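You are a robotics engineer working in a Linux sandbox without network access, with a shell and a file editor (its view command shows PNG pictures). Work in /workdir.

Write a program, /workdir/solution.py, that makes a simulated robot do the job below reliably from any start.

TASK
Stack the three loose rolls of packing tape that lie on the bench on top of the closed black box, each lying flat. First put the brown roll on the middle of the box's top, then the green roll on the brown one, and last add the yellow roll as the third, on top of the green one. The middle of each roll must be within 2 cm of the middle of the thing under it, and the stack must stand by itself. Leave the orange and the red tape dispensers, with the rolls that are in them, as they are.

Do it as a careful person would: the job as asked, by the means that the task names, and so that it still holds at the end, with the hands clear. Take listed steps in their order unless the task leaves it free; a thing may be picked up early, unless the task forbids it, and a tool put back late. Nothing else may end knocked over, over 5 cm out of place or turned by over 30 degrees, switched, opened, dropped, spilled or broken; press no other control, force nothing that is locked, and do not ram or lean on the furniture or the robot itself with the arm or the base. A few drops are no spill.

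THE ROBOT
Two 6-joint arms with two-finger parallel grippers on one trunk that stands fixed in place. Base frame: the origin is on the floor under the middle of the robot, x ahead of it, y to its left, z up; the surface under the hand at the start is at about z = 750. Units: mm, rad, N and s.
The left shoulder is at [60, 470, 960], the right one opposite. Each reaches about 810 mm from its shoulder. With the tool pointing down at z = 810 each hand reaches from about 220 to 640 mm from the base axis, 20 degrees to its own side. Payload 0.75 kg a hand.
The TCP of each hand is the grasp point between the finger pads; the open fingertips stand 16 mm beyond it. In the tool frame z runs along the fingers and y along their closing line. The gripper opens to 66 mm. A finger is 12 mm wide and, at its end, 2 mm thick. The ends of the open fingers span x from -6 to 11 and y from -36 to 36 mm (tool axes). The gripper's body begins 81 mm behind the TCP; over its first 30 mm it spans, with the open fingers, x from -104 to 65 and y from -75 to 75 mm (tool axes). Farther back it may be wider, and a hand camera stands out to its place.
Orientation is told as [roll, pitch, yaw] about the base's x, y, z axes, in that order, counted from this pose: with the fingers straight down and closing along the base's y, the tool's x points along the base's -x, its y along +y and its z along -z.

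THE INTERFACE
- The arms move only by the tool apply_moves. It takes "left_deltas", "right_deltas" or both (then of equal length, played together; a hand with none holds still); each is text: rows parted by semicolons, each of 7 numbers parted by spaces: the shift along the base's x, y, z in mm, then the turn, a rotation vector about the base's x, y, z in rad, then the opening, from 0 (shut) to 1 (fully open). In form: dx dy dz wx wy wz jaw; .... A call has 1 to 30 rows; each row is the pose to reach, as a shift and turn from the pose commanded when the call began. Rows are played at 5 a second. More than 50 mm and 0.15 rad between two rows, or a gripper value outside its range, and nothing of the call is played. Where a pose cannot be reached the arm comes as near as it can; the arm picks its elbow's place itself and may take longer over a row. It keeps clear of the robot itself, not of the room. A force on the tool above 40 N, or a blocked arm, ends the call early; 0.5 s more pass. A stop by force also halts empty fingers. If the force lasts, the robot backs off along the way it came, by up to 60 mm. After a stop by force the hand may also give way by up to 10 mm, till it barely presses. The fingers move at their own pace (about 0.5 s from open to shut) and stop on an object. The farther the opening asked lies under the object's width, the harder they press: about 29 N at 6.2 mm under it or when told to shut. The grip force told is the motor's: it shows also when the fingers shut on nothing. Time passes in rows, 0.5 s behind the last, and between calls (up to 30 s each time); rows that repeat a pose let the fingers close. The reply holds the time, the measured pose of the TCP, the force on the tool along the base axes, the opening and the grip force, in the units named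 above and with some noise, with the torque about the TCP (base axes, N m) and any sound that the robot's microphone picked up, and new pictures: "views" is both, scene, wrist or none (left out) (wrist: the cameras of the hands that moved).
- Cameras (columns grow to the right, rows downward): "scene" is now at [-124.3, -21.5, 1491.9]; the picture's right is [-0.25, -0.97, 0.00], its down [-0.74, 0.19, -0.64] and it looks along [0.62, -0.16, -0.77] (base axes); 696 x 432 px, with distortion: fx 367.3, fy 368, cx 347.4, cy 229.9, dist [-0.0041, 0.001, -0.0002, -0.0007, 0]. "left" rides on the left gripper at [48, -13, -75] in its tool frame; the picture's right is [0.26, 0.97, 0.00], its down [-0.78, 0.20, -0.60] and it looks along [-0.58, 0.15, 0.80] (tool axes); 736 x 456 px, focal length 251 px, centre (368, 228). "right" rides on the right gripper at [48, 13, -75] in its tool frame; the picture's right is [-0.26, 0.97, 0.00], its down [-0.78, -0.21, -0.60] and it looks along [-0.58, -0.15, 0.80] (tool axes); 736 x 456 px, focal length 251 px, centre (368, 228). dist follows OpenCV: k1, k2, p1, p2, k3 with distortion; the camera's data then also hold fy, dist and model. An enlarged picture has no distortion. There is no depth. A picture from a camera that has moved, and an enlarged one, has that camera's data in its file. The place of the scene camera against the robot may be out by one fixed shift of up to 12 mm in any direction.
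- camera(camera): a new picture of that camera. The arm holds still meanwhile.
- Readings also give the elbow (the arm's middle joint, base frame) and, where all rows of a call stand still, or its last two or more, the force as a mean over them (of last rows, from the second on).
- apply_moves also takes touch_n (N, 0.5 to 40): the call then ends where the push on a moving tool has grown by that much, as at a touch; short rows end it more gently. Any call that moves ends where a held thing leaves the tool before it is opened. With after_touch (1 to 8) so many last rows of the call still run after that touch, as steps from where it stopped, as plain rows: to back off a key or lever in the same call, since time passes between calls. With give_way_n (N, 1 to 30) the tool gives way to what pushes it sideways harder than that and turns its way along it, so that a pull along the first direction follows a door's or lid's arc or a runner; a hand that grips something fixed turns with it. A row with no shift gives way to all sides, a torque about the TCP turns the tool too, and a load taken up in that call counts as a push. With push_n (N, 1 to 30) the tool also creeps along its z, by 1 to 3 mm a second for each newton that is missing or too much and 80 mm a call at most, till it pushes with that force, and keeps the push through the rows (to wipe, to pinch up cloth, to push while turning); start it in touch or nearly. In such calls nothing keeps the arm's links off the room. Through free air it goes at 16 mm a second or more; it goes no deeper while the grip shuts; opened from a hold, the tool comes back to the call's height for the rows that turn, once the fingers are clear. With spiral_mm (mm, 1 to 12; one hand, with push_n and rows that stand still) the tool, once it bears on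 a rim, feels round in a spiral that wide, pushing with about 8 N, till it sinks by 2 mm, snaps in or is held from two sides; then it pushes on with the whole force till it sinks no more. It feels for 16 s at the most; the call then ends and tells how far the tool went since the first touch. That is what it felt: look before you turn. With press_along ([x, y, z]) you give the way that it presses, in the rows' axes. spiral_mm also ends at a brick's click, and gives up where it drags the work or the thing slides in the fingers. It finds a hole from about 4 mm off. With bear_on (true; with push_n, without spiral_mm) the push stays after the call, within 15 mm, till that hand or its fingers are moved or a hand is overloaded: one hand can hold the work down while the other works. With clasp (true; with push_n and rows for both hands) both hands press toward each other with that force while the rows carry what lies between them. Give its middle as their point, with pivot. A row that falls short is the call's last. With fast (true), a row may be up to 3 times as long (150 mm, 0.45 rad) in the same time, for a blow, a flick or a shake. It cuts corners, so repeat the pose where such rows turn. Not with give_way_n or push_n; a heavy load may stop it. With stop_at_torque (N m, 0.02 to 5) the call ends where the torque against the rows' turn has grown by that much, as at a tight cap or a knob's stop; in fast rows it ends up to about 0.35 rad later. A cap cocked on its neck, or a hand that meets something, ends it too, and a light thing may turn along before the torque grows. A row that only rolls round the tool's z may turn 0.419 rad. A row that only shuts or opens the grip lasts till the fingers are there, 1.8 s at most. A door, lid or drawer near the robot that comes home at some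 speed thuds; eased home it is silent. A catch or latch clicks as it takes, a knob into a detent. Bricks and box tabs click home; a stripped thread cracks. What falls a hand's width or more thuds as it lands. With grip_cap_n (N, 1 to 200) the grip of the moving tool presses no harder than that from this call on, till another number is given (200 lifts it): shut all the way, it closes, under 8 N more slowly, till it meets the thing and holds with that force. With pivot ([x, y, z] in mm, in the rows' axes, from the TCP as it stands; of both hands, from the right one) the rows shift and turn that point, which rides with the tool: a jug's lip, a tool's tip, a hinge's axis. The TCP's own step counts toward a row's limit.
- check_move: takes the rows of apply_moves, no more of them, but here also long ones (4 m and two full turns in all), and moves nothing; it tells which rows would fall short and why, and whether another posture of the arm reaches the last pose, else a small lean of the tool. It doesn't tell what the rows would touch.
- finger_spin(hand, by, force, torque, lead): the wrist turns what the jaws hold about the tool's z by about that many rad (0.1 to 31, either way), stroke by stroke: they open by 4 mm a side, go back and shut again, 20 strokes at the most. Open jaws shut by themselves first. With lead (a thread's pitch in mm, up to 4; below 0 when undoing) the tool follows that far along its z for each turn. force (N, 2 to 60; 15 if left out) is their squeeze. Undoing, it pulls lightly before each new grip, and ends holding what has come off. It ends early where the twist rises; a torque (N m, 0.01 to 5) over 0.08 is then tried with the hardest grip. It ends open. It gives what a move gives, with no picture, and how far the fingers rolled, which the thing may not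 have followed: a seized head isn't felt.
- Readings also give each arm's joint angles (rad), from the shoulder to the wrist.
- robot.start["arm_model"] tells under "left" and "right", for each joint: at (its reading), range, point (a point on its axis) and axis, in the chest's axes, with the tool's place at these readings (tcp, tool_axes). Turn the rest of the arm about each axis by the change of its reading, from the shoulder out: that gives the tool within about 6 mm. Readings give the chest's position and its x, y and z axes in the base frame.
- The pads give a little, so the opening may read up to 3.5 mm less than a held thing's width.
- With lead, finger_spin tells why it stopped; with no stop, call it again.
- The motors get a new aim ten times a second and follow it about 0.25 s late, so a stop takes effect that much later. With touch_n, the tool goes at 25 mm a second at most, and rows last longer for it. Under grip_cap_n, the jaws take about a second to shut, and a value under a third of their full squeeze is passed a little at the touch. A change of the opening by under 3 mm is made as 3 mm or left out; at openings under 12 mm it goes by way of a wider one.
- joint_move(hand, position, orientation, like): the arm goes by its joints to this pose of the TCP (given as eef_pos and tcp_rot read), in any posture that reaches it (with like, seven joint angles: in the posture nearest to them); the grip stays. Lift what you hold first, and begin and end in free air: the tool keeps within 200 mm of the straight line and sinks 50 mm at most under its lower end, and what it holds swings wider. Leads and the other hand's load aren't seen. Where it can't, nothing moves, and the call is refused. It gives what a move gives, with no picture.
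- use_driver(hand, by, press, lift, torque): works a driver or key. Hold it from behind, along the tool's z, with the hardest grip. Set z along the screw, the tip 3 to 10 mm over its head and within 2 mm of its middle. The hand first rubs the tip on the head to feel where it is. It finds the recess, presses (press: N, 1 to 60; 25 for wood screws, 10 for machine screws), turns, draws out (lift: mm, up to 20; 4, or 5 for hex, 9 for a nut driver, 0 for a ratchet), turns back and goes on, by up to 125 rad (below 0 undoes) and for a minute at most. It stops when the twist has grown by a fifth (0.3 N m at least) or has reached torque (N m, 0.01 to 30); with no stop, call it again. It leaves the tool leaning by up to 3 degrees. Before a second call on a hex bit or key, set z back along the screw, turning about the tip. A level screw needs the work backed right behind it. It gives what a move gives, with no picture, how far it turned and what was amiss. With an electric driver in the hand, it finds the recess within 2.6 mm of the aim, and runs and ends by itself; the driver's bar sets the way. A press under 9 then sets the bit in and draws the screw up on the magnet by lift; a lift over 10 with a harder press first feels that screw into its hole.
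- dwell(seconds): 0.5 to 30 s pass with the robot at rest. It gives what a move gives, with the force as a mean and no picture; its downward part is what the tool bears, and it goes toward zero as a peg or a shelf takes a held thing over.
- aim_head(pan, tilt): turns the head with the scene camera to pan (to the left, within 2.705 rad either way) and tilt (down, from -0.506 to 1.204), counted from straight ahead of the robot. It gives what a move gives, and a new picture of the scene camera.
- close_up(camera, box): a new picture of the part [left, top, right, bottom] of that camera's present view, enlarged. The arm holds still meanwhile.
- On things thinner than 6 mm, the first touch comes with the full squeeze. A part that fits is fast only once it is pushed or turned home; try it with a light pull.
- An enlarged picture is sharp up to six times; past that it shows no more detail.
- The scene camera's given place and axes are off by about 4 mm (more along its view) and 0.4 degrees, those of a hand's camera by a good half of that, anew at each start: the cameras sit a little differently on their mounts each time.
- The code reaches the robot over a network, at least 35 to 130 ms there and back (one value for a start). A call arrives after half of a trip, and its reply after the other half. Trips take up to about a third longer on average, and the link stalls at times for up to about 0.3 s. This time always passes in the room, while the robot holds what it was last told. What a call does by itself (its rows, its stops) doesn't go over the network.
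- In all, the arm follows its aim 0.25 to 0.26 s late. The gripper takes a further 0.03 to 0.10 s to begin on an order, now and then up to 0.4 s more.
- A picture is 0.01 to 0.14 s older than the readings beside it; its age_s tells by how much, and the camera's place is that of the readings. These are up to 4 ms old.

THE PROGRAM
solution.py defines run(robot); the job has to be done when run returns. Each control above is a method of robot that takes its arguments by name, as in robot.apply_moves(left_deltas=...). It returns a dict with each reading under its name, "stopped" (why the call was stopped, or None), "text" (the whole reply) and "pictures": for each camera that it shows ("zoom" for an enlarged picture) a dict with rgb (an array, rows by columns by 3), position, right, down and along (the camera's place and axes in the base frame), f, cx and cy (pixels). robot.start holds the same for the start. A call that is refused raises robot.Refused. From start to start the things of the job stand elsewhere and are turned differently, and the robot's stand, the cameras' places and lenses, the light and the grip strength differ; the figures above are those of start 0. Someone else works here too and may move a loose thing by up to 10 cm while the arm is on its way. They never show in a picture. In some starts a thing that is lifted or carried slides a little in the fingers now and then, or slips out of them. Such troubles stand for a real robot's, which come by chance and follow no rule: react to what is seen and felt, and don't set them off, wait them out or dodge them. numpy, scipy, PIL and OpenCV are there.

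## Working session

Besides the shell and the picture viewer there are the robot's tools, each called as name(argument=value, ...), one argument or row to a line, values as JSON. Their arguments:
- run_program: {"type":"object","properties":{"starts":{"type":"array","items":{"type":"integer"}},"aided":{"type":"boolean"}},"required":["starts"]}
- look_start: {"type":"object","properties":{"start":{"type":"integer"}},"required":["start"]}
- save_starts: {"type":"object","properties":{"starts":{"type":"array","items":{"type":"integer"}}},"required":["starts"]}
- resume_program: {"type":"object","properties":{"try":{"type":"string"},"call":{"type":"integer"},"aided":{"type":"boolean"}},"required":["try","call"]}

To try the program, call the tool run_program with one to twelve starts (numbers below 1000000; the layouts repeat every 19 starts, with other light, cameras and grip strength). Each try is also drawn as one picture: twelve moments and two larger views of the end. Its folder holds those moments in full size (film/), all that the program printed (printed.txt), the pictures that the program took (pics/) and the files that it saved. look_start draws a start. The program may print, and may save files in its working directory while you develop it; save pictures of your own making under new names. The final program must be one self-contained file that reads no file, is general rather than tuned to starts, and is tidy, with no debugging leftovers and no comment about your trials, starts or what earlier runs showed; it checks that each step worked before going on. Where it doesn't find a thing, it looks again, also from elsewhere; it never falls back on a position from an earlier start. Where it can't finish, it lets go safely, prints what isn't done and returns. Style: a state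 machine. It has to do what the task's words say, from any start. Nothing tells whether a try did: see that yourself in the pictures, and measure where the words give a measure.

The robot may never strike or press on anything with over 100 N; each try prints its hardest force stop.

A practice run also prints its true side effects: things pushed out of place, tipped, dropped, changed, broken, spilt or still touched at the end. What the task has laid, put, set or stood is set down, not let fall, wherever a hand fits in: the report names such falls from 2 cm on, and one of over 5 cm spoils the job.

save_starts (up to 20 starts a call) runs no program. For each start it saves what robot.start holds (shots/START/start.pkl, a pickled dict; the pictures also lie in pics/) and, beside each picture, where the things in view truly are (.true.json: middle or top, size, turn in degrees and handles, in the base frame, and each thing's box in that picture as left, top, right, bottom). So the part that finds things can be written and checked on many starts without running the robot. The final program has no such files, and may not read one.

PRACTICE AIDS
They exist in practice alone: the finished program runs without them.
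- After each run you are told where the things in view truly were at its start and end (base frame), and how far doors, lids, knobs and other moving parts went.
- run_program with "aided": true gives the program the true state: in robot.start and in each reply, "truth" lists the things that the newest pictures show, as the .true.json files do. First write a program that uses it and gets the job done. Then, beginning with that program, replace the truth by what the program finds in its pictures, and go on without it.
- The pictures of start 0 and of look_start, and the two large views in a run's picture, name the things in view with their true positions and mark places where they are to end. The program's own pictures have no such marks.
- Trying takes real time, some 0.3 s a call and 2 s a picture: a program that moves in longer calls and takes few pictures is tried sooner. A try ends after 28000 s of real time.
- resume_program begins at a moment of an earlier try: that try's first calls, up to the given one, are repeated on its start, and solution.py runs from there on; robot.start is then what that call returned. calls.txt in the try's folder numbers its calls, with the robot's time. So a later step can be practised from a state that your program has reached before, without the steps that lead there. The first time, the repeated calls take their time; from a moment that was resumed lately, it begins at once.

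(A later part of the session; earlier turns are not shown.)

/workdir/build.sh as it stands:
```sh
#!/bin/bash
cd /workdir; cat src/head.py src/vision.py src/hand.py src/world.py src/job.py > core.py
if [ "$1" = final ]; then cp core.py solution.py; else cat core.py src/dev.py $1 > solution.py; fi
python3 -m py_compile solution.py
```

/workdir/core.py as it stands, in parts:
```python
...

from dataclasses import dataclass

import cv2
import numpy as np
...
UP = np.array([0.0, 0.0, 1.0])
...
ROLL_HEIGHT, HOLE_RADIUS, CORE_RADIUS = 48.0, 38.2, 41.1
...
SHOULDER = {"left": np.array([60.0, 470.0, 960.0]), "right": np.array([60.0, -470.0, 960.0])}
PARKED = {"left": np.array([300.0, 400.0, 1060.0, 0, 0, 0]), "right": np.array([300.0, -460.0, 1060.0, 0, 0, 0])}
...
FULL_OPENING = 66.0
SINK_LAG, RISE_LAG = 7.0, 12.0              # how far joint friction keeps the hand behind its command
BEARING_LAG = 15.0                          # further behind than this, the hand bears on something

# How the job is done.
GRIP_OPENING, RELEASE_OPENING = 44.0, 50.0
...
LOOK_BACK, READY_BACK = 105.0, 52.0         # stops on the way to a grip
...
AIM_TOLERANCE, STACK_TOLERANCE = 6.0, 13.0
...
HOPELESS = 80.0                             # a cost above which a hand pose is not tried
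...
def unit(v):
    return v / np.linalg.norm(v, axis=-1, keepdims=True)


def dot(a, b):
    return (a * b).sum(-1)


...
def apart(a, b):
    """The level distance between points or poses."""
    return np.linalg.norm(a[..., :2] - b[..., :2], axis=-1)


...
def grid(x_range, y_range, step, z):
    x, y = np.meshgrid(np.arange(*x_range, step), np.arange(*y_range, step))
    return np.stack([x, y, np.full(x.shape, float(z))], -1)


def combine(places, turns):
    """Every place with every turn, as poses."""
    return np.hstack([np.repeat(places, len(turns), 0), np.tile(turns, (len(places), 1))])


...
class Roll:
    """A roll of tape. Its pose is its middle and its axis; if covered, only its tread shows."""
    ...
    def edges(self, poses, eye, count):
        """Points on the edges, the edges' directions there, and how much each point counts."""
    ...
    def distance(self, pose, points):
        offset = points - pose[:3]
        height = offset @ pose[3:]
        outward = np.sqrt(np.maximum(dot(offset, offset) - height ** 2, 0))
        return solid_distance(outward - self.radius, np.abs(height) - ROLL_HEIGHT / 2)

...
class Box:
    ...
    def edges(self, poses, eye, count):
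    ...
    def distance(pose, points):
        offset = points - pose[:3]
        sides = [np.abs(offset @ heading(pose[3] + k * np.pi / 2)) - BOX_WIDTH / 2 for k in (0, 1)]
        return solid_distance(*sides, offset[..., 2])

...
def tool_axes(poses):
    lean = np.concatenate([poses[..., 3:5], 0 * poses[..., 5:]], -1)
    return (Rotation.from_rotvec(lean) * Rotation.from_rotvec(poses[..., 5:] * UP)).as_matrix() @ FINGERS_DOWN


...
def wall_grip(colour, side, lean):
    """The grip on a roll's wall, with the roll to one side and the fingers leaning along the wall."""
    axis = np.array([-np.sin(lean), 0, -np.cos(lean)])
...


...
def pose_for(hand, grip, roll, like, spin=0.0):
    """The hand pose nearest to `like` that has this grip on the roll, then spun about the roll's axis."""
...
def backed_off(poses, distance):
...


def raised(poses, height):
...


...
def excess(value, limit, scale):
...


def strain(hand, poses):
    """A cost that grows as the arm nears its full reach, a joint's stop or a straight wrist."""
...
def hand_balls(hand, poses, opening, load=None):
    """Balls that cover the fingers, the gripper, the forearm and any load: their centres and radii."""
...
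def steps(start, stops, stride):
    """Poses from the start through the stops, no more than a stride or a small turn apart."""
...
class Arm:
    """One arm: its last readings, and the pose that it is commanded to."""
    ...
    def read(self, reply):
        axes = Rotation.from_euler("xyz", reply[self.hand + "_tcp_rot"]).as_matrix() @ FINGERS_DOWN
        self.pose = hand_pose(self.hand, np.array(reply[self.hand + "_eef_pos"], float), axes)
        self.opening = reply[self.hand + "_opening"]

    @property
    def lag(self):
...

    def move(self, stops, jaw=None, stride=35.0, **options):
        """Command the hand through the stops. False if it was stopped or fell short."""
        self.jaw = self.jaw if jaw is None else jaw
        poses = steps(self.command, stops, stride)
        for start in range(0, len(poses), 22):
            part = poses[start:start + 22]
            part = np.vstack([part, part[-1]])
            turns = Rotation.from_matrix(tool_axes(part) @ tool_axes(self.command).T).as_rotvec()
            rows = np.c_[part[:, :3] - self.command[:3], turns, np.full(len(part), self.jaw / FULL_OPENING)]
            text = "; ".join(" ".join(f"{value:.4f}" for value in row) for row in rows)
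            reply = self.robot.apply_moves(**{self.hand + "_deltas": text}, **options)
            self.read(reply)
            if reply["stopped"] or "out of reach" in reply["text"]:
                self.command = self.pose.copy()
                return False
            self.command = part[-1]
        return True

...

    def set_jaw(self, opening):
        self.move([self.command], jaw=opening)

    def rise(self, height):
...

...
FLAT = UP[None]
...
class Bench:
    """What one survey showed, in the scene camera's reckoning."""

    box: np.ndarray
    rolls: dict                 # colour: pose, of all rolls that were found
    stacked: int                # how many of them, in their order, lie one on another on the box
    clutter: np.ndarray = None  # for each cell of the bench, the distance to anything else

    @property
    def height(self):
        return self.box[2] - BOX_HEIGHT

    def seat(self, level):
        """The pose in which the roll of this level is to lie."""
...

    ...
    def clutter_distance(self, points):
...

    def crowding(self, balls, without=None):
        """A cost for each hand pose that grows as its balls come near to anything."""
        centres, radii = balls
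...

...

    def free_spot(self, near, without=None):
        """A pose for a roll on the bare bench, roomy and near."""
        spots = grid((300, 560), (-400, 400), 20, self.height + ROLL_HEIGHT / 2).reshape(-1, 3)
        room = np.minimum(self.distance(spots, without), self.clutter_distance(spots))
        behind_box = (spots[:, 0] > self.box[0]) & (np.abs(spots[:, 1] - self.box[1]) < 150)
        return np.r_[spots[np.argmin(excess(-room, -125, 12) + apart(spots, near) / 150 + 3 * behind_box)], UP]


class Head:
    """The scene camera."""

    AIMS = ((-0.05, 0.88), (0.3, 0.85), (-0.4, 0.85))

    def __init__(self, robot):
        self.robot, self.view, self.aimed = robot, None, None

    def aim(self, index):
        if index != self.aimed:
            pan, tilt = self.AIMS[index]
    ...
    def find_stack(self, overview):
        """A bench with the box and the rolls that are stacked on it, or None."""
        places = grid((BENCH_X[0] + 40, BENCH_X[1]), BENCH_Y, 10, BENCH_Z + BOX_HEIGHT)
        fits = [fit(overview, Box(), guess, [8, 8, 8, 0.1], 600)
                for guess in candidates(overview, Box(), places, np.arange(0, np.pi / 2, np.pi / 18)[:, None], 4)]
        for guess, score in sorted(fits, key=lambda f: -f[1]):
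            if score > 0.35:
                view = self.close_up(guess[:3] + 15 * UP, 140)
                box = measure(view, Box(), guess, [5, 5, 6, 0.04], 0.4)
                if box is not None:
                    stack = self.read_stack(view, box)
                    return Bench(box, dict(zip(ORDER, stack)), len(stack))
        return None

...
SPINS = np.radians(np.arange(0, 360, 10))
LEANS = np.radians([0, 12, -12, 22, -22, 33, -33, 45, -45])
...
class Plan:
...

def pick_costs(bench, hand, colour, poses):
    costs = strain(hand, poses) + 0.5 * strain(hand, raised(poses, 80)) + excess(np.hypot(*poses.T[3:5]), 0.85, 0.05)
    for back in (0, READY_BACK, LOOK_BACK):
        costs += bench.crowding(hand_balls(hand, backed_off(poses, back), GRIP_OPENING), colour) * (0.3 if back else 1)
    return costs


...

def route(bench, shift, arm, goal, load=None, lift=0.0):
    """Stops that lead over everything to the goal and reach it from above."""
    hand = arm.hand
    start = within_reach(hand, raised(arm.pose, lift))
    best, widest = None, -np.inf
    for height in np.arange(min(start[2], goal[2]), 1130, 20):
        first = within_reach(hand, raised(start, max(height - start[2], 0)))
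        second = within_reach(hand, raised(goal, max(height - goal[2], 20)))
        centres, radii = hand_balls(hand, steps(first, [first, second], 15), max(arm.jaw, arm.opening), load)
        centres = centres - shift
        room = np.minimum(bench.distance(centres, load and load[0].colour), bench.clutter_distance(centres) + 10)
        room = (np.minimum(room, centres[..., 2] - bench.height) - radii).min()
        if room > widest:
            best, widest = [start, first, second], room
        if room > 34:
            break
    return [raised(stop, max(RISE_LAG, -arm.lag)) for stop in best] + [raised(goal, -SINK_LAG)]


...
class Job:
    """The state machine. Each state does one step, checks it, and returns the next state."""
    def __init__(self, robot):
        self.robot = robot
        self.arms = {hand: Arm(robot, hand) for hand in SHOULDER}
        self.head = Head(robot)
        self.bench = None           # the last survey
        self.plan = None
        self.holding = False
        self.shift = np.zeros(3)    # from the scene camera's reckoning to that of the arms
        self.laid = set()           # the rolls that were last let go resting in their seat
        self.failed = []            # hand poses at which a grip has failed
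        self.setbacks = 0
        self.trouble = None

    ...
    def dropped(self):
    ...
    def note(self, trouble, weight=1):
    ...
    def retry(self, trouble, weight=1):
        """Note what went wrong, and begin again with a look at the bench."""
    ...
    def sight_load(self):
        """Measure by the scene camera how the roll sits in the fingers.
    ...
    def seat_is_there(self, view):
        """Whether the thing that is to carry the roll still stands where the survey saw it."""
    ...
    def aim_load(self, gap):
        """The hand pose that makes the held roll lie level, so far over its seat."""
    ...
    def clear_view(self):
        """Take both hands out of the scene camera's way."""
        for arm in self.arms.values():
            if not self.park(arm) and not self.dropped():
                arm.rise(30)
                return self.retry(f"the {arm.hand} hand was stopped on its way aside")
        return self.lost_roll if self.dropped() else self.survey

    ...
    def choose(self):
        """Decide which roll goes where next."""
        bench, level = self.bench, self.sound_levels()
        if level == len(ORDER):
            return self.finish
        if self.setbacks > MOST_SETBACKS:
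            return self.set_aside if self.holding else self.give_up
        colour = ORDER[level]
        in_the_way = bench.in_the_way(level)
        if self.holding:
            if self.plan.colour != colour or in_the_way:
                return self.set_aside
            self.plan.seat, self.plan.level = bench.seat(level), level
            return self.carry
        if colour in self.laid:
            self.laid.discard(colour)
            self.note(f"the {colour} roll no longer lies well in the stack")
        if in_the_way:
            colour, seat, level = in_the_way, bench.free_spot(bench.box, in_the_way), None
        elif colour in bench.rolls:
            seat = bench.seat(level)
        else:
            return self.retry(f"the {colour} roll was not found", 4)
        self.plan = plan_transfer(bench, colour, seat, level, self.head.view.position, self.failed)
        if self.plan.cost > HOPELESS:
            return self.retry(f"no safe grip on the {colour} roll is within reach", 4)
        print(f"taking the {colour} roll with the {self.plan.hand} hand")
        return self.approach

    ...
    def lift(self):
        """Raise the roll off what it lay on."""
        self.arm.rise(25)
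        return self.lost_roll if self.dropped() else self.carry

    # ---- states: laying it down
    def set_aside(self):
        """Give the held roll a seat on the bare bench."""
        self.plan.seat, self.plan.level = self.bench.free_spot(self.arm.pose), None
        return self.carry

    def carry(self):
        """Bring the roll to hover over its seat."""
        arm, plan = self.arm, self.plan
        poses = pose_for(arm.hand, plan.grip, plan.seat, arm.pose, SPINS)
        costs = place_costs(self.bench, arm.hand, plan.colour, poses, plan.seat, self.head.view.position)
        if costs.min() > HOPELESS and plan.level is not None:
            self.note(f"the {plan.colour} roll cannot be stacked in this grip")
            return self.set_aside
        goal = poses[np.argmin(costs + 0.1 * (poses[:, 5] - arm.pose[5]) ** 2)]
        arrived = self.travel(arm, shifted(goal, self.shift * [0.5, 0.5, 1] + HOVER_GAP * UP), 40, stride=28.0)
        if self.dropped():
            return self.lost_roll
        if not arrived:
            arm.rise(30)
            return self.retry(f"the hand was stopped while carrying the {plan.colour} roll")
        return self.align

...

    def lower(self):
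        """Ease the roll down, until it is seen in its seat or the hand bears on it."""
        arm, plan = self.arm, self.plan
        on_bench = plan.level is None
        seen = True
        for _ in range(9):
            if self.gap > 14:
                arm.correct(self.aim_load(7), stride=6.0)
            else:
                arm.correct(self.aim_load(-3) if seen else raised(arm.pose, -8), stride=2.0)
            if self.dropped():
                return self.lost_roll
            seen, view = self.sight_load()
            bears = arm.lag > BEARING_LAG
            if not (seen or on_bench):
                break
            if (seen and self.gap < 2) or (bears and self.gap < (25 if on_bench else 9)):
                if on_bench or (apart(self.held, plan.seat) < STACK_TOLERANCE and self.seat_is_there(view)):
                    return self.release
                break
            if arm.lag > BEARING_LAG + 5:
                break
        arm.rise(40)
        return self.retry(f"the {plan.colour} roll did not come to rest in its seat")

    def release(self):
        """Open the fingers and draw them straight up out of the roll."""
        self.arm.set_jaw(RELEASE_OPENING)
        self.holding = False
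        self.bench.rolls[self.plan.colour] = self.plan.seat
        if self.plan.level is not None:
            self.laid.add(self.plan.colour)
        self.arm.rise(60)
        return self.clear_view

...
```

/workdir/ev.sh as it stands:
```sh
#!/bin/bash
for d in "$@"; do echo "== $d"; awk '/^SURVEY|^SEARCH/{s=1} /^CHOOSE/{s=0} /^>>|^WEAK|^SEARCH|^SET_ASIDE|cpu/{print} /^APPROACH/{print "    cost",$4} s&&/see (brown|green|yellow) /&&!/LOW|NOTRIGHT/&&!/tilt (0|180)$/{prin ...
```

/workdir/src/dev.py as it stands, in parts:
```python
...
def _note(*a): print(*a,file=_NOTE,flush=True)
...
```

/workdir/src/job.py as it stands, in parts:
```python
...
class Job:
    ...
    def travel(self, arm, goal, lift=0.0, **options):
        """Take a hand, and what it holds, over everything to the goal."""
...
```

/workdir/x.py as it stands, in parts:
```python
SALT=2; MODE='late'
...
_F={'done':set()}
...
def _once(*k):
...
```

```bash
cd /workdir; python3 - <<'E'
def sub(p,pairs):
    s=open(p).read()
    for a,b in pairs:
        if isinstance(a,tuple): a=s[s.index(a[0]):s.index(a[1])]
        assert s.count(a)==1,(p,a)
        s=s.replace(a,b)
    open(p,'w').write(s)
sub('src/head.py',[("BEARING_LAG = 15.0                          # further behind than this, the hand bears on something\n",
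"BEARING_LAG = 15.0                          # further behind than this, the hand bears on something\nTOUCH_FORCE = 9.0                           # N upward on a sinking hand, more than friction gives\n")])
sub('src/hand.py',[
('''        self.opening = reply[self.hand + "_opening"]
''','''        self.opening = reply[self.hand + "_opening"]
        self.upward_force = reply[self.hand + "_ft_force"][2]
'''),
(("    def move(self, stops","    def set_jaw"),'''    def play(self, poses):
        """Command the hand through the poses in one call, and give the reply."""
        poses = np.vstack([poses, poses[-1]])
        turns = Rotation.from_matrix(tool_axes(poses) @ tool_axes(self.command).T).as_rotvec()
        rows = np.c_[poses[:, :3] - self.command[:3], turns, np.full(len(poses), self.jaw / FULL_OPENING)]
        text = "; ".join(" ".join(f"{value:.4f}" for value in row) for row in rows)
        reply = self.robot.apply_moves(**{self.hand + "_deltas": text})
        self.read(reply)
        self.command = self.pose.copy() if reply["stopped"] else poses[-1]
        return reply

    def move(self, stops, jaw=None, stride=35.0):
        """Take the hand through the stops. False if it was stopped, or fell short and has come back."""
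        self.jaw = self.jaw if jaw is None else jaw
        poses = steps(self.command, stops, stride)
        for first in range(0, len(poses), 22):
            start, part = self.command, poses[first:first + 22]
            reply = self.play(part)
            if reply["stopped"]:
                return False
            if "out of reach" in reply["text"] and np.linalg.norm((self.pose - self.command)[:3]) > 25:
                self.play(np.vstack([part[::-1], start]))
                return False
        return True

    def correct(self, *poses, stride):
        """Move on by as much as these poses lie from the measured one."""
        return self.move([self.command + pose - self.pose for pose in poses], stride=stride)

''')])
sub('src/world.py',[
(("\n    def free_spot(","\n\nclass Head"),""),
(("def pick_costs(","def route("),'''def repeats(poses, failed):
    """A cost for hand poses that are like some which have failed."""
    return sum(3 * (np.linalg.norm((poses - pose) / [25, 25, 25, 0.3, 0.3, 0.6], axis=1) < 1) for pose in failed)


def ways_to_take(bench, hand, colour, grip, failed):
    """The hand poses that have this grip on the roll, and the cost of each."""
    roll = bench.rolls[colour]
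    faces = [roll] if roll[5] > 0.5 else [roll, roll * [1, 1, 1, -1, -1, -1]]
    poses = np.vstack([pose_for(hand, grip, face, PARKED[hand], SPINS) for face in faces])
    costs = strain(hand, poses) + 0.5 * strain(hand, raised(poses, 80)) + excess(np.hypot(*poses.T[3:5]), 0.85, 0.05)
    for back in (0, READY_BACK, LOOK_BACK):
        costs += bench.crowding(hand_balls(hand, backed_off(poses, back), GRIP_OPENING), colour) * (0.3 if back else 1)
    return poses, costs + repeats(poses, failed)


def ways_to_lay(bench, hand, colour, grip, seat, failed):
    """The hand poses that lay the roll in the seat, and the cost of each, which grows as it hides the roll."""
    poses = pose_for(hand, grip, seat, PARKED[hand], SPINS)
    centres, radii = hand_balls(hand, poses, RELEASE_OPENING)
    points, _, weights = Roll(colour).edges(seat[None], bench.eye, 16)
    points = points[weights > 0.6]
    offsets = centres[:, :, None] - points
    ahead = dot(offsets, unit(bench.eye - points))
    hidden = ((ahead > 0) & (dot(offsets, offsets) - ahead ** 2 < radii[:, None] ** 2)).any(1).mean(1)
    costs = np.maximum(strain(hand, poses), strain(hand, raised(poses, 55))) + excess(hidden, 0.3, 0.2)
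    return poses, costs + bench.crowding((centres, radii), colour) + repeats(poses, failed)


def plan_transfer(bench, colour, seat, level, failed):
    """The easiest hand and grip that can take the roll and also lay it in its seat."""
    plans = []
    for hand, side, lean in product(SHOULDER, (1, -1), LEANS):
        grip = wall_grip(colour, side, lean)
        picks, costs = ways_to_take(bench, hand, colour, grip, failed)
        cost = costs.min() + ways_to_lay(bench, hand, colour, grip, seat, failed)[1].min() + (lean / 0.35) ** 2
        plans.append(Plan(colour, hand, grip, picks[costs.argmin()], seat, level, cost))
    return min(plans, key=lambda plan: plan.cost)


def spare_seat(bench, plan, failed):
    """A seat on the bare bench that is roomy, in plain view and easy to reach in the plan's grip."""
    spots = grid((300, 560), (-420, 421), 28, bench.height + ROLL_HEIGHT / 2).reshape(-1, 3)
    room = np.minimum(bench.distance(spots), bench.clutter_distance(spots))
    behind_box = (spots[:, 0] > bench.box[0]) & (np.abs(spots[:, 1] - bench.box[1]) < 150)
    seats = combine(spots, FLAT)
    costs = [ways_to_lay(bench, plan.hand, plan.colour, plan.grip, seat, failed)[1].min() for seat in seats]
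    return seats[np.argmin(costs + excess(-room, -110, 15) + excess(-room, -78, 1) + 3 * behind_box)]


'''),
("    box: np.ndarray\n","    eye: np.ndarray             # the scene camera's place\n    box: np.ndarray\n"),
("Bench(box, dict(","Bench(view.position, box, dict("),
])
sub('src/head.py',[("from dataclasses import dataclass\n","from dataclasses import dataclass\nfrom itertools import product\n")])
sub('src/job.py',[
("# hand poses at which a grip has failed","# hand poses at which taking or laying has failed"),
("colour, seat, level = in_the_way, bench.free_spot(bench.box, in_the_way), None","colour, seat, level = in_the_way, np.r_[bench.rolls[in_the_way][:3], UP], None"),
("level, self.head.view.position, self.failed)","level, self.failed)"),
('''        return self.lost_roll if self.dropped() else self.carry
''','''        if self.dropped():
            return self.lost_roll
        return self.set_aside if self.plan.level is None else self.carry
'''),
("self.bench.free_spot(self.arm.pose), None","spare_seat(self.bench, self.plan, self.failed), None"),
(('''        poses = pose_for(arm.hand, plan.grip, plan.seat, arm.pose, SPINS)''','''        goal = poses[np.argmin'''),
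'''        poses, costs = ways_to_lay(self.bench, arm.hand, plan.colour, plan.grip, plan.seat, self.failed)
        if costs.min() > HOPELESS:
            self.note(f"the {plan.colour} roll cannot be laid down in this grip")
            return self.let_go if plan.level is None else self.set_aside
'''),
('''            arm.rise(30)
            return self.retry(f"the hand was stopped while carrying the {plan.colour} roll")''','''            self.failed.append(goal)
            arm.rise(30)
            return self.retry(f"the hand was stopped while carrying the {plan.colour} roll", 2)'''),
(('''    def lower(self):''','''    def release(self):'''),'''    def lower(self):
        """Ease the roll down, until it is seen or felt to rest in its seat."""
        arm, plan = self.arm, self.plan
        on_bench = plan.level is None
        seen = True
        for _ in range(9):
            if self.gap > 14:
                arm.correct(self.aim_load(7), stride=6.0)
            elif seen and self.gap > 5:
                arm.correct(self.aim_load(-2), stride=2.0)
            else:
                arm.correct(raised(arm.pose, -5), stride=2.0)
            if self.dropped():
                return self.lost_roll
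            seen, view = self.sight_load()
            if not (seen or on_bench):
                break
            touches = self.gap < 9 and arm.upward_force > TOUCH_FORCE
            bears = self.gap < (25 if on_bench else 9) and arm.lag > BEARING_LAG
            if (seen and self.gap < 2.5) or touches or bears:
                if on_bench or (apart(self.held, plan.seat) < STACK_TOLERANCE and self.seat_is_there(view)):
                    return self.release
                break
            if arm.lag > BEARING_LAG + 5:
                break
        arm.rise(40)
        return self.retry(f"the {plan.colour} roll did not come to rest in its seat")

'''),
])
E
cat >> fake.py <<'E'
if MODE=='aside':
    _sl=Job.sound_levels
    def _sl2(self):
        l=_sl(self)
        if l==3 and _once('redo'): self.laid.discard('brown'); _note('WEAK redo'); return 0
        return l
    Job.sound_levels=_sl2
E
(echo "SALT=2; MODE='aside'"; cat fake.py) > x.py; ./build.sh x.py; grep -n "options" core.py
```

```text
945:    def travel(self, arm, goal, lift=0.0, **options):
948:        return arm.move(route(self.bench, self.shift, arm, goal, load, lift), **options)
```

run_program(
  starts=[20,25,26,33],
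  aided=true,
)

```text
start 20: the program ran to its end; ended at 261 s after 184 calls; force stops 0; side effects: none; picture: runs/016_start20/film.png
truly, at the start (base frame, mm): tape roll middle [340.0, 140.0, 774.0], turned -90.0 degrees; tape box middle [315.0, -56.0, 800.0], turned 158.0 degrees; tape roll middle [330.0, -230.0, 774.0], turned -90.0 degrees; tape roll middle [530.0, -200.0, 774.0], turned -90.0 degrees; tape dispenser middle [376.0, -377.0, 783.0], turned 89.0 degrees; tape dispenser middle [631.0, -374.0, 783.0], turned -63.0 degrees; green tape roll middle [410.0, -401.0, 784.0], turned to -0.0 degrees (shut 0.0, open 360.0); anti-slip strip pack middle [242.0, -415.0, 757.0], turned -89.0 degrees; yellow tape roll middle [592.0, -367.0, 784.0], turned to -0.0 degrees (shut 0.0, open 360.0); used tape strip middle [643.0, 96.0, 768.0], its own corners [[663.0, -29.0, 750.0], [658.0, 222.0, 791.0], [620.0, 221.0, 777.0], [625.0, -30.0, 750.0]], 100% lying open; shoe box middle [412.0, -607.0, 790.0], turned -90.0 degrees; stretch film roll middle [475.0, -619.0, 776.0], turned -120.0 degrees
truly, at the end (base frame, mm): tape roll middle [318.0, -56.0, 874.0], turned -78.0 degrees; tape box middle [315.0, -56.0, 800.0], turned 158.0 degrees; tape roll middle [319.0, -57.0, 922.0], turned -43.0 degrees; tape roll middle [321.0, -56.0, 970.0], turned -114.0 degrees; tape dispenser middle [376.0, -377.0, 783.0], turned 89.0 degrees; tape dispenser middle [631.0, -374.0, 783.0], turned -63.0 degrees; green tape roll middle [410.0, -401.0, 784.0], turned to -0.0 degrees (shut 0.0, open 360.0); anti-slip strip pack middle [242.0, -415.0, 757.0], turned -89.0 degrees; shoe box middle [412.0, -607.0, 790.0], turned -90.0 degrees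; stretch film roll middle [475.0, -619.0, 776.0], turned -120.0 degrees; yellow tape roll middle [592.0, -367.0, 784.0], turned to -0.0 degrees (shut 0.0, open 360.0)
truly, parts that move: green tape roll turns from 0 (shut) to 360 (open) degrees: -0 at the start, -0 to -0 on the way, -0 at the end; yellow tape roll turns from 0 (shut) to 360 (open) degrees: -0 at the start, -0 to -0 on the way, -0 at the end; tare key slides from 0 (shut) to 3 (open) mm: -0 at the start, -0 to -0 on the way, -0 at the end; scale power key slides from 0 (shut) to 3 (open) mm: -0 at the start, -0 to -0 on the way, -0 at the end; printer power key slides from 0 (shut) to 3 (open) mm: -0 at the start, -0 to -0 on the way, -0 at the end
done; off the middle by brown 3 mm, green 2 mm, yellow 2 mm

start 25: the program ran to its end; ended at 270 s after 187 calls; force stops 0; side effects: none; picture: runs/016_start25/film.png
truly, at the start (base frame, mm): tape roll middle [340.0, 190.0, 774.0], turned -90.0 degrees; tape box middle [318.0, -19.0, 800.0], turned -93.0 degrees; tape roll middle [330.0, -180.0, 774.0], turned -90.0 degrees; tape roll middle [530.0, -150.0, 774.0], turned -90.0 degrees; tape dispenser middle [368.0, -339.0, 783.0], turned 4.0 degrees; tape dispenser middle [671.0, -430.0, 783.0], turned -69.0 degrees; green tape roll middle [347.0, -375.0, 784.0], turned to -0.0 degrees (shut 0.0, open 360.0); anti-slip strip pack middle [242.0, -365.0, 757.0], turned -89.0 degrees; used tape strip middle [643.0, 146.0, 768.0], its own corners [[663.0, 21.0, 750.0], [658.0, 272.0, 791.0], [620.0, 271.0, 777.0], [625.0, 20.0, 750.0]], 100% lying open; yellow tape roll middle [632.0, -420.0, 784.0], turned to -0.0 degrees (shut 0.0, open 360.0); shoe box middle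 [412.0, -557.0, 790.0], turned -90.0 degrees; stretch film roll middle [475.0, -569.0, 776.0], turned -120.0 degrees
truly, at the end (base frame, mm): tape roll middle [320.0, -19.0, 874.0], turned -79.0 degrees; tape box middle [318.0, -19.0, 800.0], turned -93.0 degrees; tape roll middle [322.0, -19.0, 922.0], turned -60.0 degrees; tape roll middle [323.0, -18.0, 970.0], turned -112.0 degrees; tape dispenser middle [368.0, -339.0, 783.0], turned 4.0 degrees; tape dispenser middle [671.0, -430.0, 783.0], turned -69.0 degrees; green tape roll middle [347.0, -375.0, 784.0], turned to -0.0 degrees (shut 0.0, open 360.0); shoe box middle [412.0, -557.0, 790.0], turned -90.0 degrees; anti-slip strip pack middle [242.0, -365.0, 757.0], turned -89.0 degrees; stretch film roll middle [475.0, -569.0, 776.0], turned -120.0 degrees; yellow tape roll middle [632.0, -420.0, 784.0], turned to -0.0 degrees (shut 0.0, open 360.0)
truly, parts that move: green tape roll turns from 0 (shut) to 360 (open) degrees: -0 at the start, -0 to -0 on the way, -0 at the end; yellow tape roll turns from 0 (shut) to 360 (open) degrees: -0 at the start, -0 to -0 on the way, -0 at the end; tare key slides from 0 (shut) to 3 (open) mm: -0 at the start, -0 to -0 on the way, -0 at the end; scale power key slides from 0 (shut) to 3 (open) mm: -0 at the start, -0 to -0 on the way, -0 at the end; print key slides from 0 (shut) to 3 (open) mm: -0 at the start, -0 to -0 on the way, -0 at the end
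done; off the middle by brown 1 mm, green 2 mm, yellow 1 mm

start 26: the program ran to its end; ended at 252 s after 185 calls; force stops 0; side effects: none; picture: runs/016_start26/film.png
truly, at the start (base frame, mm): tape roll middle [340.0, 190.0, 774.0], turned -90.0 degrees; tape box middle [320.0, -24.0, 800.0], turned -19.0 degrees; tape roll middle [330.0, -180.0, 774.0], turned -90.0 degrees; tape roll middle [530.0, -150.0, 774.0], turned -90.0 degrees; tape dispenser middle [365.0, -369.0, 783.0], turned -90.0 degrees; tape dispenser middle [703.0, -424.0, 783.0], turned -171.0 degrees; green tape roll middle [330.0, -346.0, 784.0], turned to -0.0 degrees (shut 0.0, open 360.0); anti-slip strip pack middle [242.0, -365.0, 757.0], turned -88.0 degrees; used tape strip middle [642.0, 146.0, 768.0], its own corners [[663.0, 21.0, 750.0], [658.0, 272.0, 791.0], [620.0, 271.0, 777.0], [625.0, 20.0, 750.0]], 100% lying open
truly, at the end (base frame, mm): tape roll middle [319.0, -25.0, 874.0], turned -60.0 degrees; tape box middle [320.0, -24.0, 800.0], turned -19.0 degrees; tape roll middle [321.0, -26.0, 922.0], turned -69.0 degrees; tape roll middle [322.0, -26.0, 970.0], turned -59.0 degrees; tape dispenser middle [365.0, -369.0, 783.0], turned -90.0 degrees; tape dispenser middle [703.0, -424.0, 783.0], turned -171.0 degrees; green tape roll middle [330.0, -346.0, 784.0], turned to -0.0 degrees (shut 0.0, open 360.0); shoe box middle [412.0, -557.0, 790.0], turned -90.0 degrees; anti-slip strip pack middle [242.0, -365.0, 757.0], turned -88.0 degrees; stretch film roll middle [475.0, -569.0, 776.0], turned -120.0 degrees
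truly, parts that move: green tape roll turns from 0 (shut) to 360 (open) degrees: -0 at the start, -0 to -0 on the way, -0 at the end; yellow tape roll turns from 0 (shut) to 360 (open) degrees: -0 at the start, -0 to -0 on the way, -0 at the end; tare key slides from 0 (shut) to 3 (open) mm: -0 at the start, -0 to -0 on the way, -0 at the end; scale power key slides from 0 (shut) to 3 (open) mm: -0 at the start, -0 to -0 on the way, -0 at the end; print key slides from 0 (shut) to 3 (open) mm: -0 at the start, -0 to -0 on the way, -0 at the end; printer power key slides from 0 (shut) to 3 (open) mm: -0 at the start, -0 to -0 on the way, -0 at the end
done; off the middle by brown 1 mm, green 2 mm, yellow 2 mm

start 33: the program ran to its end; ended at 270 s after 192 calls; force stops 0; side effects: none; picture: runs/016_start33/film.png
truly, at the start (base frame, mm): tape roll middle [340.0, 190.0, 774.0], turned -90.0 degrees; tape box middle [265.0, -27.0, 800.0], turned -96.0 degrees; tape roll middle [330.0, -180.0, 774.0], turned -90.0 degrees; tape roll middle [530.0, -150.0, 774.0], turned -90.0 degrees; tape dispenser middle [365.0, -369.0, 783.0], turned -90.0 degrees; tape dispenser middle [696.0, -467.0, 783.0], turned -81.0 degrees; green tape roll middle [330.0, -346.0, 784.0], turned to -0.0 degrees (shut 0.0, open 360.0); anti-slip strip pack middle [242.0, -365.0, 757.0], turned -89.0 degrees; used tape strip middle [643.0, 146.0, 768.0], its own corners [[663.0, 21.0, 750.0], [658.0, 272.0, 791.0], [620.0, 271.0, 777.0], [625.0, 20.0, 750.0]], 100% lying open; shoe box middle [412.0, -557.0, 790.0], turned -90.0 degrees
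truly, at the end (base frame, mm): tape roll middle [267.0, -27.0, 874.0], turned -64.0 degrees; tape box middle [265.0, -27.0, 800.0], turned -96.0 degrees; tape roll middle [270.0, -28.0, 922.0], turned 7.0 degrees; tape roll middle [270.0, -28.0, 970.0], turned -38.0 degrees; tape dispenser middle [365.0, -369.0, 783.0], turned -90.0 degrees; tape dispenser middle [696.0, -467.0, 783.0], turned -81.0 degrees; green tape roll middle [330.0, -346.0, 784.0], turned to -0.0 degrees (shut 0.0, open 360.0); shoe box middle [412.0, -557.0, 790.0], turned -90.0 degrees; anti-slip strip pack middle [242.0, -365.0, 757.0], turned -89.0 degrees; stretch film roll middle [475.0, -569.0, 776.0], turned -120.0 degrees
truly, parts that move: green tape roll turns from 0 (shut) to 360 (open) degrees: -0 at the start, -0 to -0 on the way, -0 at the end; yellow tape roll turns from 0 (shut) to 360 (open) degrees: -0 at the start, -0 to -0 on the way, -0 at the end; tare key slides from 0 (shut) to 3 (open) mm: -0 at the start, -0 to -0 on the way, -0 at the end; scale power key slides from 0 (shut) to 3 (open) mm: -0 at the start, -0 to -0 on the way, -0 at the end; print key slides from 0 (shut) to 3 (open) mm: -0 at the start, -0 to -0 on the way, -0 at the end; printer power key slides from 0 (shut) to 3 (open) mm: -0 at the start, -0 to -0 on the way, -0 at the end
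done; off the middle by brown 1 mm, green 2 mm, yellow 1 mm
```

```bash
cd /workdir; python3 low.py runs/016_*; for d in runs/016_*; do echo $d; awk '/^SET_ASIDE/{s=1} /^RELEASE/{if(s)print l; s=0} s&&/see .* scn/{l=$0}' $d/notes.txt | sed 's/  */ /g' | cut -c1-130; grep -c cpu $d/notes.txt; done; grep -h cpu runs/016_*/notes.txt | sort | tail -3
```

```text
016_start20  b F4 l5 g11 t1 | b F9 l7 g0 t1 
016_start20  g F5 l2 g5 t1 | g F2 l4 g0 t0 
016_start20  y F1 l-15 g7 t1 | y F2 l-9 g2 t1 
016_start20  y F5 l3 g6 t0 | y F8 l5 g-4 t0 
016_start20  g F3 l1 g5 t0 | g F6 l4 g-3 t1 
016_start20  b F4 l6 g11 t1 | b F6 l8 g0 t1 
016_start20  g F4 l2 g6 t1 | g F9 l4 g-1 t0 
016_start20  y F4 l-2 g2 t1 | y F11 l-0 g0 t0 
016_start25  b F4 l4 g7 t0 | b F6 l5 g0 t0 
016_start25  g F4 l3 g4 t0 | g F14 l5 g0 t0 
016_start25  y F3 l-16 g10 t0 | y F4 l-10 g5 t1 | y F3 l-9 g1 t1 
016_start25  y F4 l-4 g3 t1 | y F6 l0 g-3 t1 
016_start25  g F4 l5 g12 t2 | g F5 l5 g-4 t0 
016_start25  b F5 l2 g10 t1 | b F8 l3 g0 t0 
016_start25  g F4 l1 g7 t0 | g F11 l4 g0 t0 
016_start25  y F3 l-18 g8 t1 | y F3 l-14 g2 t1 
016_start26  b F6 l4 g13 t0 | b F11 l4 g-1 t0 
016_start26  g F3 l2 g5 t0 | g F14 l4 g0 t0 
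016_start26  y F2 l-16 g7 t0 | y F3 l-11 g2 t1 | y F6 l-8 g0 t0 
016_start26  y F4 l-0 g1 t0 | y F9 l7 g-4 t0 | y F14 l14 g-3 t1 
016_start26  g F5 l3 g2 t5 | g F8 l5 g-4 t0 
016_start26  b F5 l3 g12 t2 | b F7 l4 g1 t1 
016_start26  g F2 l-12 g0 t0 
016_start26  y F6 l3 g10 t1 | y F12 l5 g0 t0 
016_start33  b F5 l7 g10 t1 | b F13 l9 g-1 t0 
016_start33  g F6 l4 g11 t1 | g F5 l6 g0 t0 
016_start33  y F6 l4 g12 t0 | y F9 l6 g0 t0 
016_start33  y F3 l1 g3 t0 | y F10 l6 g-3 t1 
016_start33  g F-4 l-5 g13 t2 | g F4 l4 g11 t2 | g F3 l1 g0 t1 | g F5 l2 g-3 t1 
016_start33  b F5 l4 g11 t1 | b F10 l5 g0 t0 
016_start33  g F6 l5 g6 t0 | g F16 l6 g0 t0 
016_start33  y F6 l4 g13 t0 | y F2 l6 g0 t0 
runs/016_start20
 88 see yellow scn [ 496.6 -224.4 786.4] [-0. -0.] d1 s0.72 err [-3.4 3.6 12.4] true [ 500. -228. 774.] tilt 0
 112 see green scn [ 302.8 -222.5 786.7] [-0.01 -0.01] d0 s0.71 err [-2.2 3.5 11.7] true [ 305. -226. 775.] tilt 1
0
runs/016_start25
 88 see yellow scn [ 555. -222.8 779.6] [-0.01 -0. ] d1 s0.77 err [-9. 0.2 4.6] true [ 564. -223. 775.] tilt 1
 110 see green scn [ 298.2 -195.1 778.5] [ 0. -0.] d1 s0.74 err [-6.8 0.9 4.5] true [ 305. -196. 774.] tilt 0
0
runs/016_start26
 92 see yellow scn [ 556.4 -249.2 784.5] [ 0. -0.01] d1 s0.72 err [-2.6 -8.2 9.5] true [ 559. -241. 775.] tilt 1
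 114 see green scn [ 355.4 -223.8 780.8] [0. 0.01] d1 s0.72 err [ 0.4 -8.8 6.8] true [ 355. -215. 774.] tilt 0
0
runs/016_start33
 93 see yellow scn [ 553.9 -222.8 774.5] [-0.01 -0.01] d1 s0.77 err [ 6.9 2.2 -0.5] true [ 547. -225. 775.] tilt 1
 121 see green scn [ 379.8 -198.1 772.2] [0.02 0.01] d1 s0.66 err [ 8.8 1.9 -2.8] true [ 371. -200. 775.] tilt 1
0
```

```bash
cd /workdir; python3 - <<'E'
p='src/job.py'; s=open(p).read()
s=s.replace("def travel(self, arm, goal, lift=0.0, **options):","def travel(self, arm, goal, lift=0.0, jaw=None, stride=35.0):")
s=s.replace("load, lift), **options)","load, lift), jaw, stride)")
open(p,'w').write(s)
E
cat >> fake.py <<'E'
if MODE in('slide','hide'):
    _mv0=Arm.move
    def _mv2(self,stops,jaw=None,stride=35.0):
        if _ST['s']=='carry' and len(stops)>1 and _F.get('n',0)<4:
            _F['n']=_F.get('n',0)+1
            g=_F.setdefault('g',np.random.default_rng(int(np.asarray(self.robot.start['pictures']['scene']['rgb']).sum())%2**31+SALT))
            P=steps(self.command,stops,stride); k=max(1,int(len(P)*g.uniform(0.3,0.6)))
            _mv0(self,list(P[:k]),jaw,stride+1)
            w=(self.opening+g.uniform(1.0,4.5))/66; _note('WEAK slide',round(w*66-self.opening,1))
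            r=self.robot.apply_moves(**{self.hand+'_deltas':f'0 0 0 0 0 0 {w:.3f}; 0 0 0 0 0 0 {w:.3f};0 0 0 0 0 0 0; 0 0 0 0 0 0 0'})
            self.read(r)
            if r['stopped']: self.command=self.pose.copy(); return False
            return _mv0(self,list(P[k:]),jaw,stride+1)
        return _mv0(self,stops,jaw,stride)
    Arm.move=_mv2
E
(echo "SALT=2; MODE='hide'"; cat fake.py) > x.py; ./build.sh x.py
```

```text
(no output)
```

run_program(
  starts=[28,29,30],
  aided=true,
)

```text
start 28: the program ran to its end; ended at 512 s after 358 calls; force stops 1, the hardest at 40 N; side effects: tape spare was dropped, not set down; picture: runs/017_start28/film.png
truly, at the start (base frame, mm): tape roll middle [340.0, 90.0, 774.0], turned -90.0 degrees; tape box middle [342.0, -119.0, 800.0], turned -54.0 degrees; tape roll middle [330.0, -280.0, 774.0], turned -90.0 degrees; tape roll middle [530.0, -250.0, 774.0], turned -90.0 degrees; tape dispenser middle [372.0, -476.0, 783.0], turned -80.0 degrees; tape dispenser middle [668.0, -420.0, 783.0], turned 54.0 degrees; green tape roll middle [334.0, -459.0, 784.0], turned to -0.0 degrees (shut 0.0, open 360.0); anti-slip strip pack middle [242.0, -465.0, 757.0], turned -88.0 degrees; used tape strip middle [642.0, 46.0, 768.0], its own corners [[663.0, -79.0, 750.0], [658.0, 172.0, 791.0], [620.0, 171.0, 777.0], [625.0, -80.0, 750.0]], 100% lying open; shoe box middle [412.0, -657.0, 790.0], turned -90.0 degrees; stretch film roll middle [475.0, -669.0, 776.0], turned -120.0 degrees; yellow tape roll middle [680.0, -458.0, 784.0], turned to -0.0 degrees (shut 0.0, open 360.0)
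truly, at the end (base frame, mm): tape roll middle [342.0, -118.0, 874.0], turned -114.0 degrees; tape box middle [342.0, -119.0, 800.0], turned -54.0 degrees; tape roll middle [341.0, -120.0, 922.0], turned -108.0 degrees; tape roll middle [342.0, -121.0, 970.0], turned -70.0 degrees; tape dispenser middle [372.0, -476.0, 783.0], turned -80.0 degrees; tape dispenser middle [668.0, -420.0, 783.0], turned 54.0 degrees; green tape roll middle [334.0, -459.0, 784.0], turned to -0.0 degrees (shut 0.0, open 360.0); anti-slip strip pack middle [242.0, -465.0, 757.0], turned -88.0 degrees; shoe box middle [412.0, -657.0, 790.0], turned -90.0 degrees; stretch film roll middle [475.0, -669.0, 776.0], turned -120.0 degrees
truly, parts that move: green tape roll turns from 0 (shut) to 360 (open) degrees: -0 at the start, -0 to -0 on the way, -0 at the end; yellow tape roll turns from 0 (shut) to 360 (open) degrees: -0 at the start, -0 to -0 on the way, -0 at the end; tare key slides from 0 (shut) to 3 (open) mm: -0 at the start, -0 to -0 on the way, -0 at the end; scale power key slides from 0 (shut) to 3 (open) mm: -0 at the start, -0 to -0 on the way, -0 at the end
the brown roll slipped out of the fingers
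the brown roll slipped out of the fingers
the brown roll slipped out of the fingers
the brown roll slipped out of the fingers
the hand was stopped on its way to the brown roll
the hand did not come to rest over the brown roll
the left hand was stopped on its way aside
the fingers did not get hold of the brown roll
the fingers did not get hold of the brown roll
the fingers did not get hold of the brown roll
the fingers did not get hold of the brown roll
the fingers did not get hold of the brown roll
done; off the middle by brown 2 mm, green 2 mm, yellow 2 mm

start 29: the program ran to its end; ended at 521 s after 336 calls; force stops 1, the hardest at 40 N; side effects: tape spare was dropped, not set down; picture: runs/017_start29/film.png
truly, at the start (base frame, mm): tape roll middle [390.0, 140.0, 774.0], turned -90.0 degrees; tape box middle [369.0, -79.0, 800.0], turned -175.0 degrees; tape roll middle [380.0, -230.0, 774.0], turned -90.0 degrees; tape roll middle [580.0, -200.0, 774.0], turned -90.0 degrees; tape dispenser middle [403.0, -417.0, 783.0], turned 3.0 degrees; tape dispenser middle [724.0, -585.0, 783.0], turned -142.0 degrees; green tape roll middle [381.0, -452.0, 784.0], turned to -0.0 degrees (shut 0.0, open 360.0); anti-slip strip pack middle [292.0, -415.0, 757.0], turned -89.0 degrees; used tape strip middle [693.0, 96.0, 768.0], its own corners [[713.0, -29.0, 750.0], [708.0, 222.0, 791.0], [670.0, 221.0, 777.0], [675.0, -30.0, 750.0]], 100% lying open; shoe box middle [462.0, -607.0, 790.0], turned -90.0 degrees; stretch film roll middle [525.0, -619.0, 776.0], turned -120.0 degrees
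truly, at the end (base frame, mm): tape roll middle [501.0, -283.0, 801.0], turned -29.0 degrees; tape box middle [370.0, -85.0, 800.0], turned -172.0 degrees; tape roll middle [354.0, -232.0, 774.0], turned -21.0 degrees; tape roll middle [581.0, -200.0, 774.0], turned -90.0 degrees; tape dispenser middle [403.0, -417.0, 783.0], turned 3.0 degrees; tape dispenser middle [724.0, -585.0, 783.0], turned -142.0 degrees; green tape roll middle [381.0, -452.0, 784.0], turned to -0.0 degrees (shut 0.0, open 360.0); anti-slip strip pack middle [292.0, -415.0, 757.0], turned -89.0 degrees; shoe box middle [462.0, -607.0, 790.0], turned -90.0 degrees; stretch film roll middle [525.0, -619.0, 776.0], turned -120.0 degrees
truly, parts that move: green tape roll turns from 0 (shut) to 360 (open) degrees: -0 at the start, -0 to -0 on the way, -0 at the end; yellow tape roll turns from 0 (shut) to 360 (open) degrees: -0 at the start, -0 to -0 on the way, -0 at the end
the brown roll slipped out of the fingers
the brown roll slipped out of the fingers
the brown roll slipped out of the fingers
the brown roll slipped out of the fingers
the green roll did not come to rest in its seat
the brown roll no longer lies well in the stack
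the brown roll is not where it was
the brown roll is not where it was
the brown roll is not where it was
the brown roll is not where it was
the brown roll is not where it was
the brown roll is not where it was
the brown roll is not where it was
the brown roll is not where it was
the brown roll is not where it was
not done: the brown roll is not where it was; still to be stacked: brown, green, yellow

start 30: the program ran to its end; ended at 301 s after 200 calls; force stops 0; side effects: tape spare was dropped, not set down; picture: runs/017_start30/film.png
truly, at the start (base frame, mm): tape roll middle [340.0, 240.0, 774.0], turned -90.0 degrees; tape box middle [334.0, 28.0, 800.0], turned -70.0 degrees; tape roll middle [330.0, -130.0, 774.0], turned -90.0 degrees; tape roll middle [530.0, -100.0, 774.0], turned -90.0 degrees; tape dispenser middle [383.0, -303.0, 783.0], turned 2.0 degrees; tape dispenser middle [643.0, -295.0, 783.0], turned 35.0 degrees; green tape roll middle [361.0, -338.0, 784.0], turned to -0.0 degrees (shut 0.0, open 360.0); anti-slip strip pack middle [242.0, -315.0, 757.0], turned -88.0 degrees; used tape strip middle [642.0, 196.0, 768.0], its own corners [[663.0, 71.0, 750.0], [658.0, 322.0, 791.0], [620.0, 321.0, 777.0], [625.0, 70.0, 750.0]], 100% lying open; yellow tape roll middle [642.0, -335.0, 784.0], turned to -0.0 degrees (shut 0.0, open 360.0)
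truly, at the end (base frame, mm): tape roll middle [335.0, 28.0, 874.0], turned -107.0 degrees; tape box middle [334.0, 28.0, 800.0], turned -70.0 degrees; tape roll middle [335.0, 28.0, 922.0], turned -124.0 degrees; tape roll middle [337.0, 27.0, 970.0], turned -85.0 degrees; tape dispenser middle [383.0, -303.0, 783.0], turned 2.0 degrees; tape dispenser middle [643.0, -295.0, 783.0], turned 35.0 degrees; shoe box middle [412.0, -507.0, 790.0], turned -90.0 degrees; green tape roll middle [361.0, -338.0, 784.0], turned to -0.0 degrees (shut 0.0, open 360.0); stretch film roll middle [475.0, -519.0, 776.0], turned -120.0 degrees; anti-slip strip pack middle [242.0, -315.0, 757.0], turned -88.0 degrees; left long flap of the shipping carton middle [500.0, -833.0, 910.0], turned to 104.0 degrees (shut 0.0, open 170.0)
truly, parts that move: green tape roll turns from 0 (shut) to 360 (open) degrees: -0 at the start, -0 to -0 on the way, -0 at the end; yellow tape roll turns from 0 (shut) to 360 (open) degrees: -0 at the start, -0 to -0 on the way, -0 at the end; left long flap of the shipping carton turns from 0 (shut) to 170 (open) degrees: 104 at the start, 104 to 104 on the way, 104 at the end; tare key slides from 0 (shut) to 3 (open) mm: -0 at the start, -0 to -0 on the way, -0 at the end; scale power key slides from 0 (shut) to 3 (open) mm: -0 at the start, -0 to -0 on the way, -0 at the end; printer power key slides from 0 (shut) to 3 (open) mm: -0 at the start, -0 to -0 on the way, -0 at the end
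the brown roll slipped out of the fingers
the brown roll slipped out of the fingers
the brown roll slipped out of the fingers
the brown roll slipped out of the fingers
done; off the middle by brown 1 mm, green 1 mm, yellow 3 mm
```

```bash
cd /workdir; ./ev.sh runs/017_start29 | cut -c1-140 | head -70
```

```text
== runs/017_start29
SEARCH
>> taking the brown roll with the left hand
 cost 4.3
WEAK slide 1.7
 25 move l t37.7 [420. 129. 910.] F [ 3. 0. -5.] o 0.0 heard: thud
>> the brown roll slipped out of the fingers
SEARCH
>> taking the brown roll with the left hand
 cost 4.4
WEAK slide 2.2
 52 move l t80.3 [383. 126. 886.] F [ 6. -5. -6.] o 0.0 heard: thud
>> the brown roll slipped out of the fingers
SEARCH
>> taking the brown roll with the left hand
 cost 4.4
WEAK slide 1.6
 79 move l t124.5 [373. 48. 929.] F [-9. 10. -1.] o 0.0 heard: thud
>> the brown roll slipped out of the fingers
SEARCH
>> taking the brown roll with the left hand
 cost 4.3
WEAK slide 2.7
 106 move l t166.1 [362. 61. 899.] F [ 0. -0. -8.] o 0.0 heard: thud
>> the brown roll slipped out of the fingers
SEARCH
>> taking the brown roll with the left hand
 cost 4.3
SEARCH
>> taking the green roll with the right hand
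 cost 13.7
 170 move r t259.3 [ 387. -125. 924.] F [ 2. 2. -1.] o 14.3 stopped in row 4 (right hand): the force on the tool passed its limit at 40 N (t
>> the green roll did not come to rest in its seat
 178 see brown scn [201. 47.9 803.9] [ 0.89 -0.01] d1 s0.52 err [-300. 330.9 2.9] true [ 501. -283. 801.] tilt 90
SET_ASIDE
SEARCH
>> the brown roll no longer lies well in the stack
>> taking the brown roll with the left hand
 cost 10.9
>> the brown roll is not where it was
SEARCH
>> taking the brown roll with the right hand
 cost 10.6
>> the brown roll is not where it was
SEARCH
>> taking the brown roll with the left hand
 cost 10.5
>> the brown roll is not where it was
SEARCH
>> taking the brown roll with the left hand
 cost 11.1
>> the brown roll is not where it was
SEARCH
>> taking the brown roll with the left hand
 cost 10.8
>> the brown roll is not where it was
SEARCH
>> taking the brown roll with the left hand
 cost 10.6
>> the brown roll is not where it was
SEARCH
>> taking the brown roll with the left hand
 cost 10.7
>> the brown roll is not where it was
SEARCH
>> taking the brown roll with the right hand
 cost 10.4
>> the brown roll is not where it was
SEARCH
>> taking the brown roll with the left hand
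```

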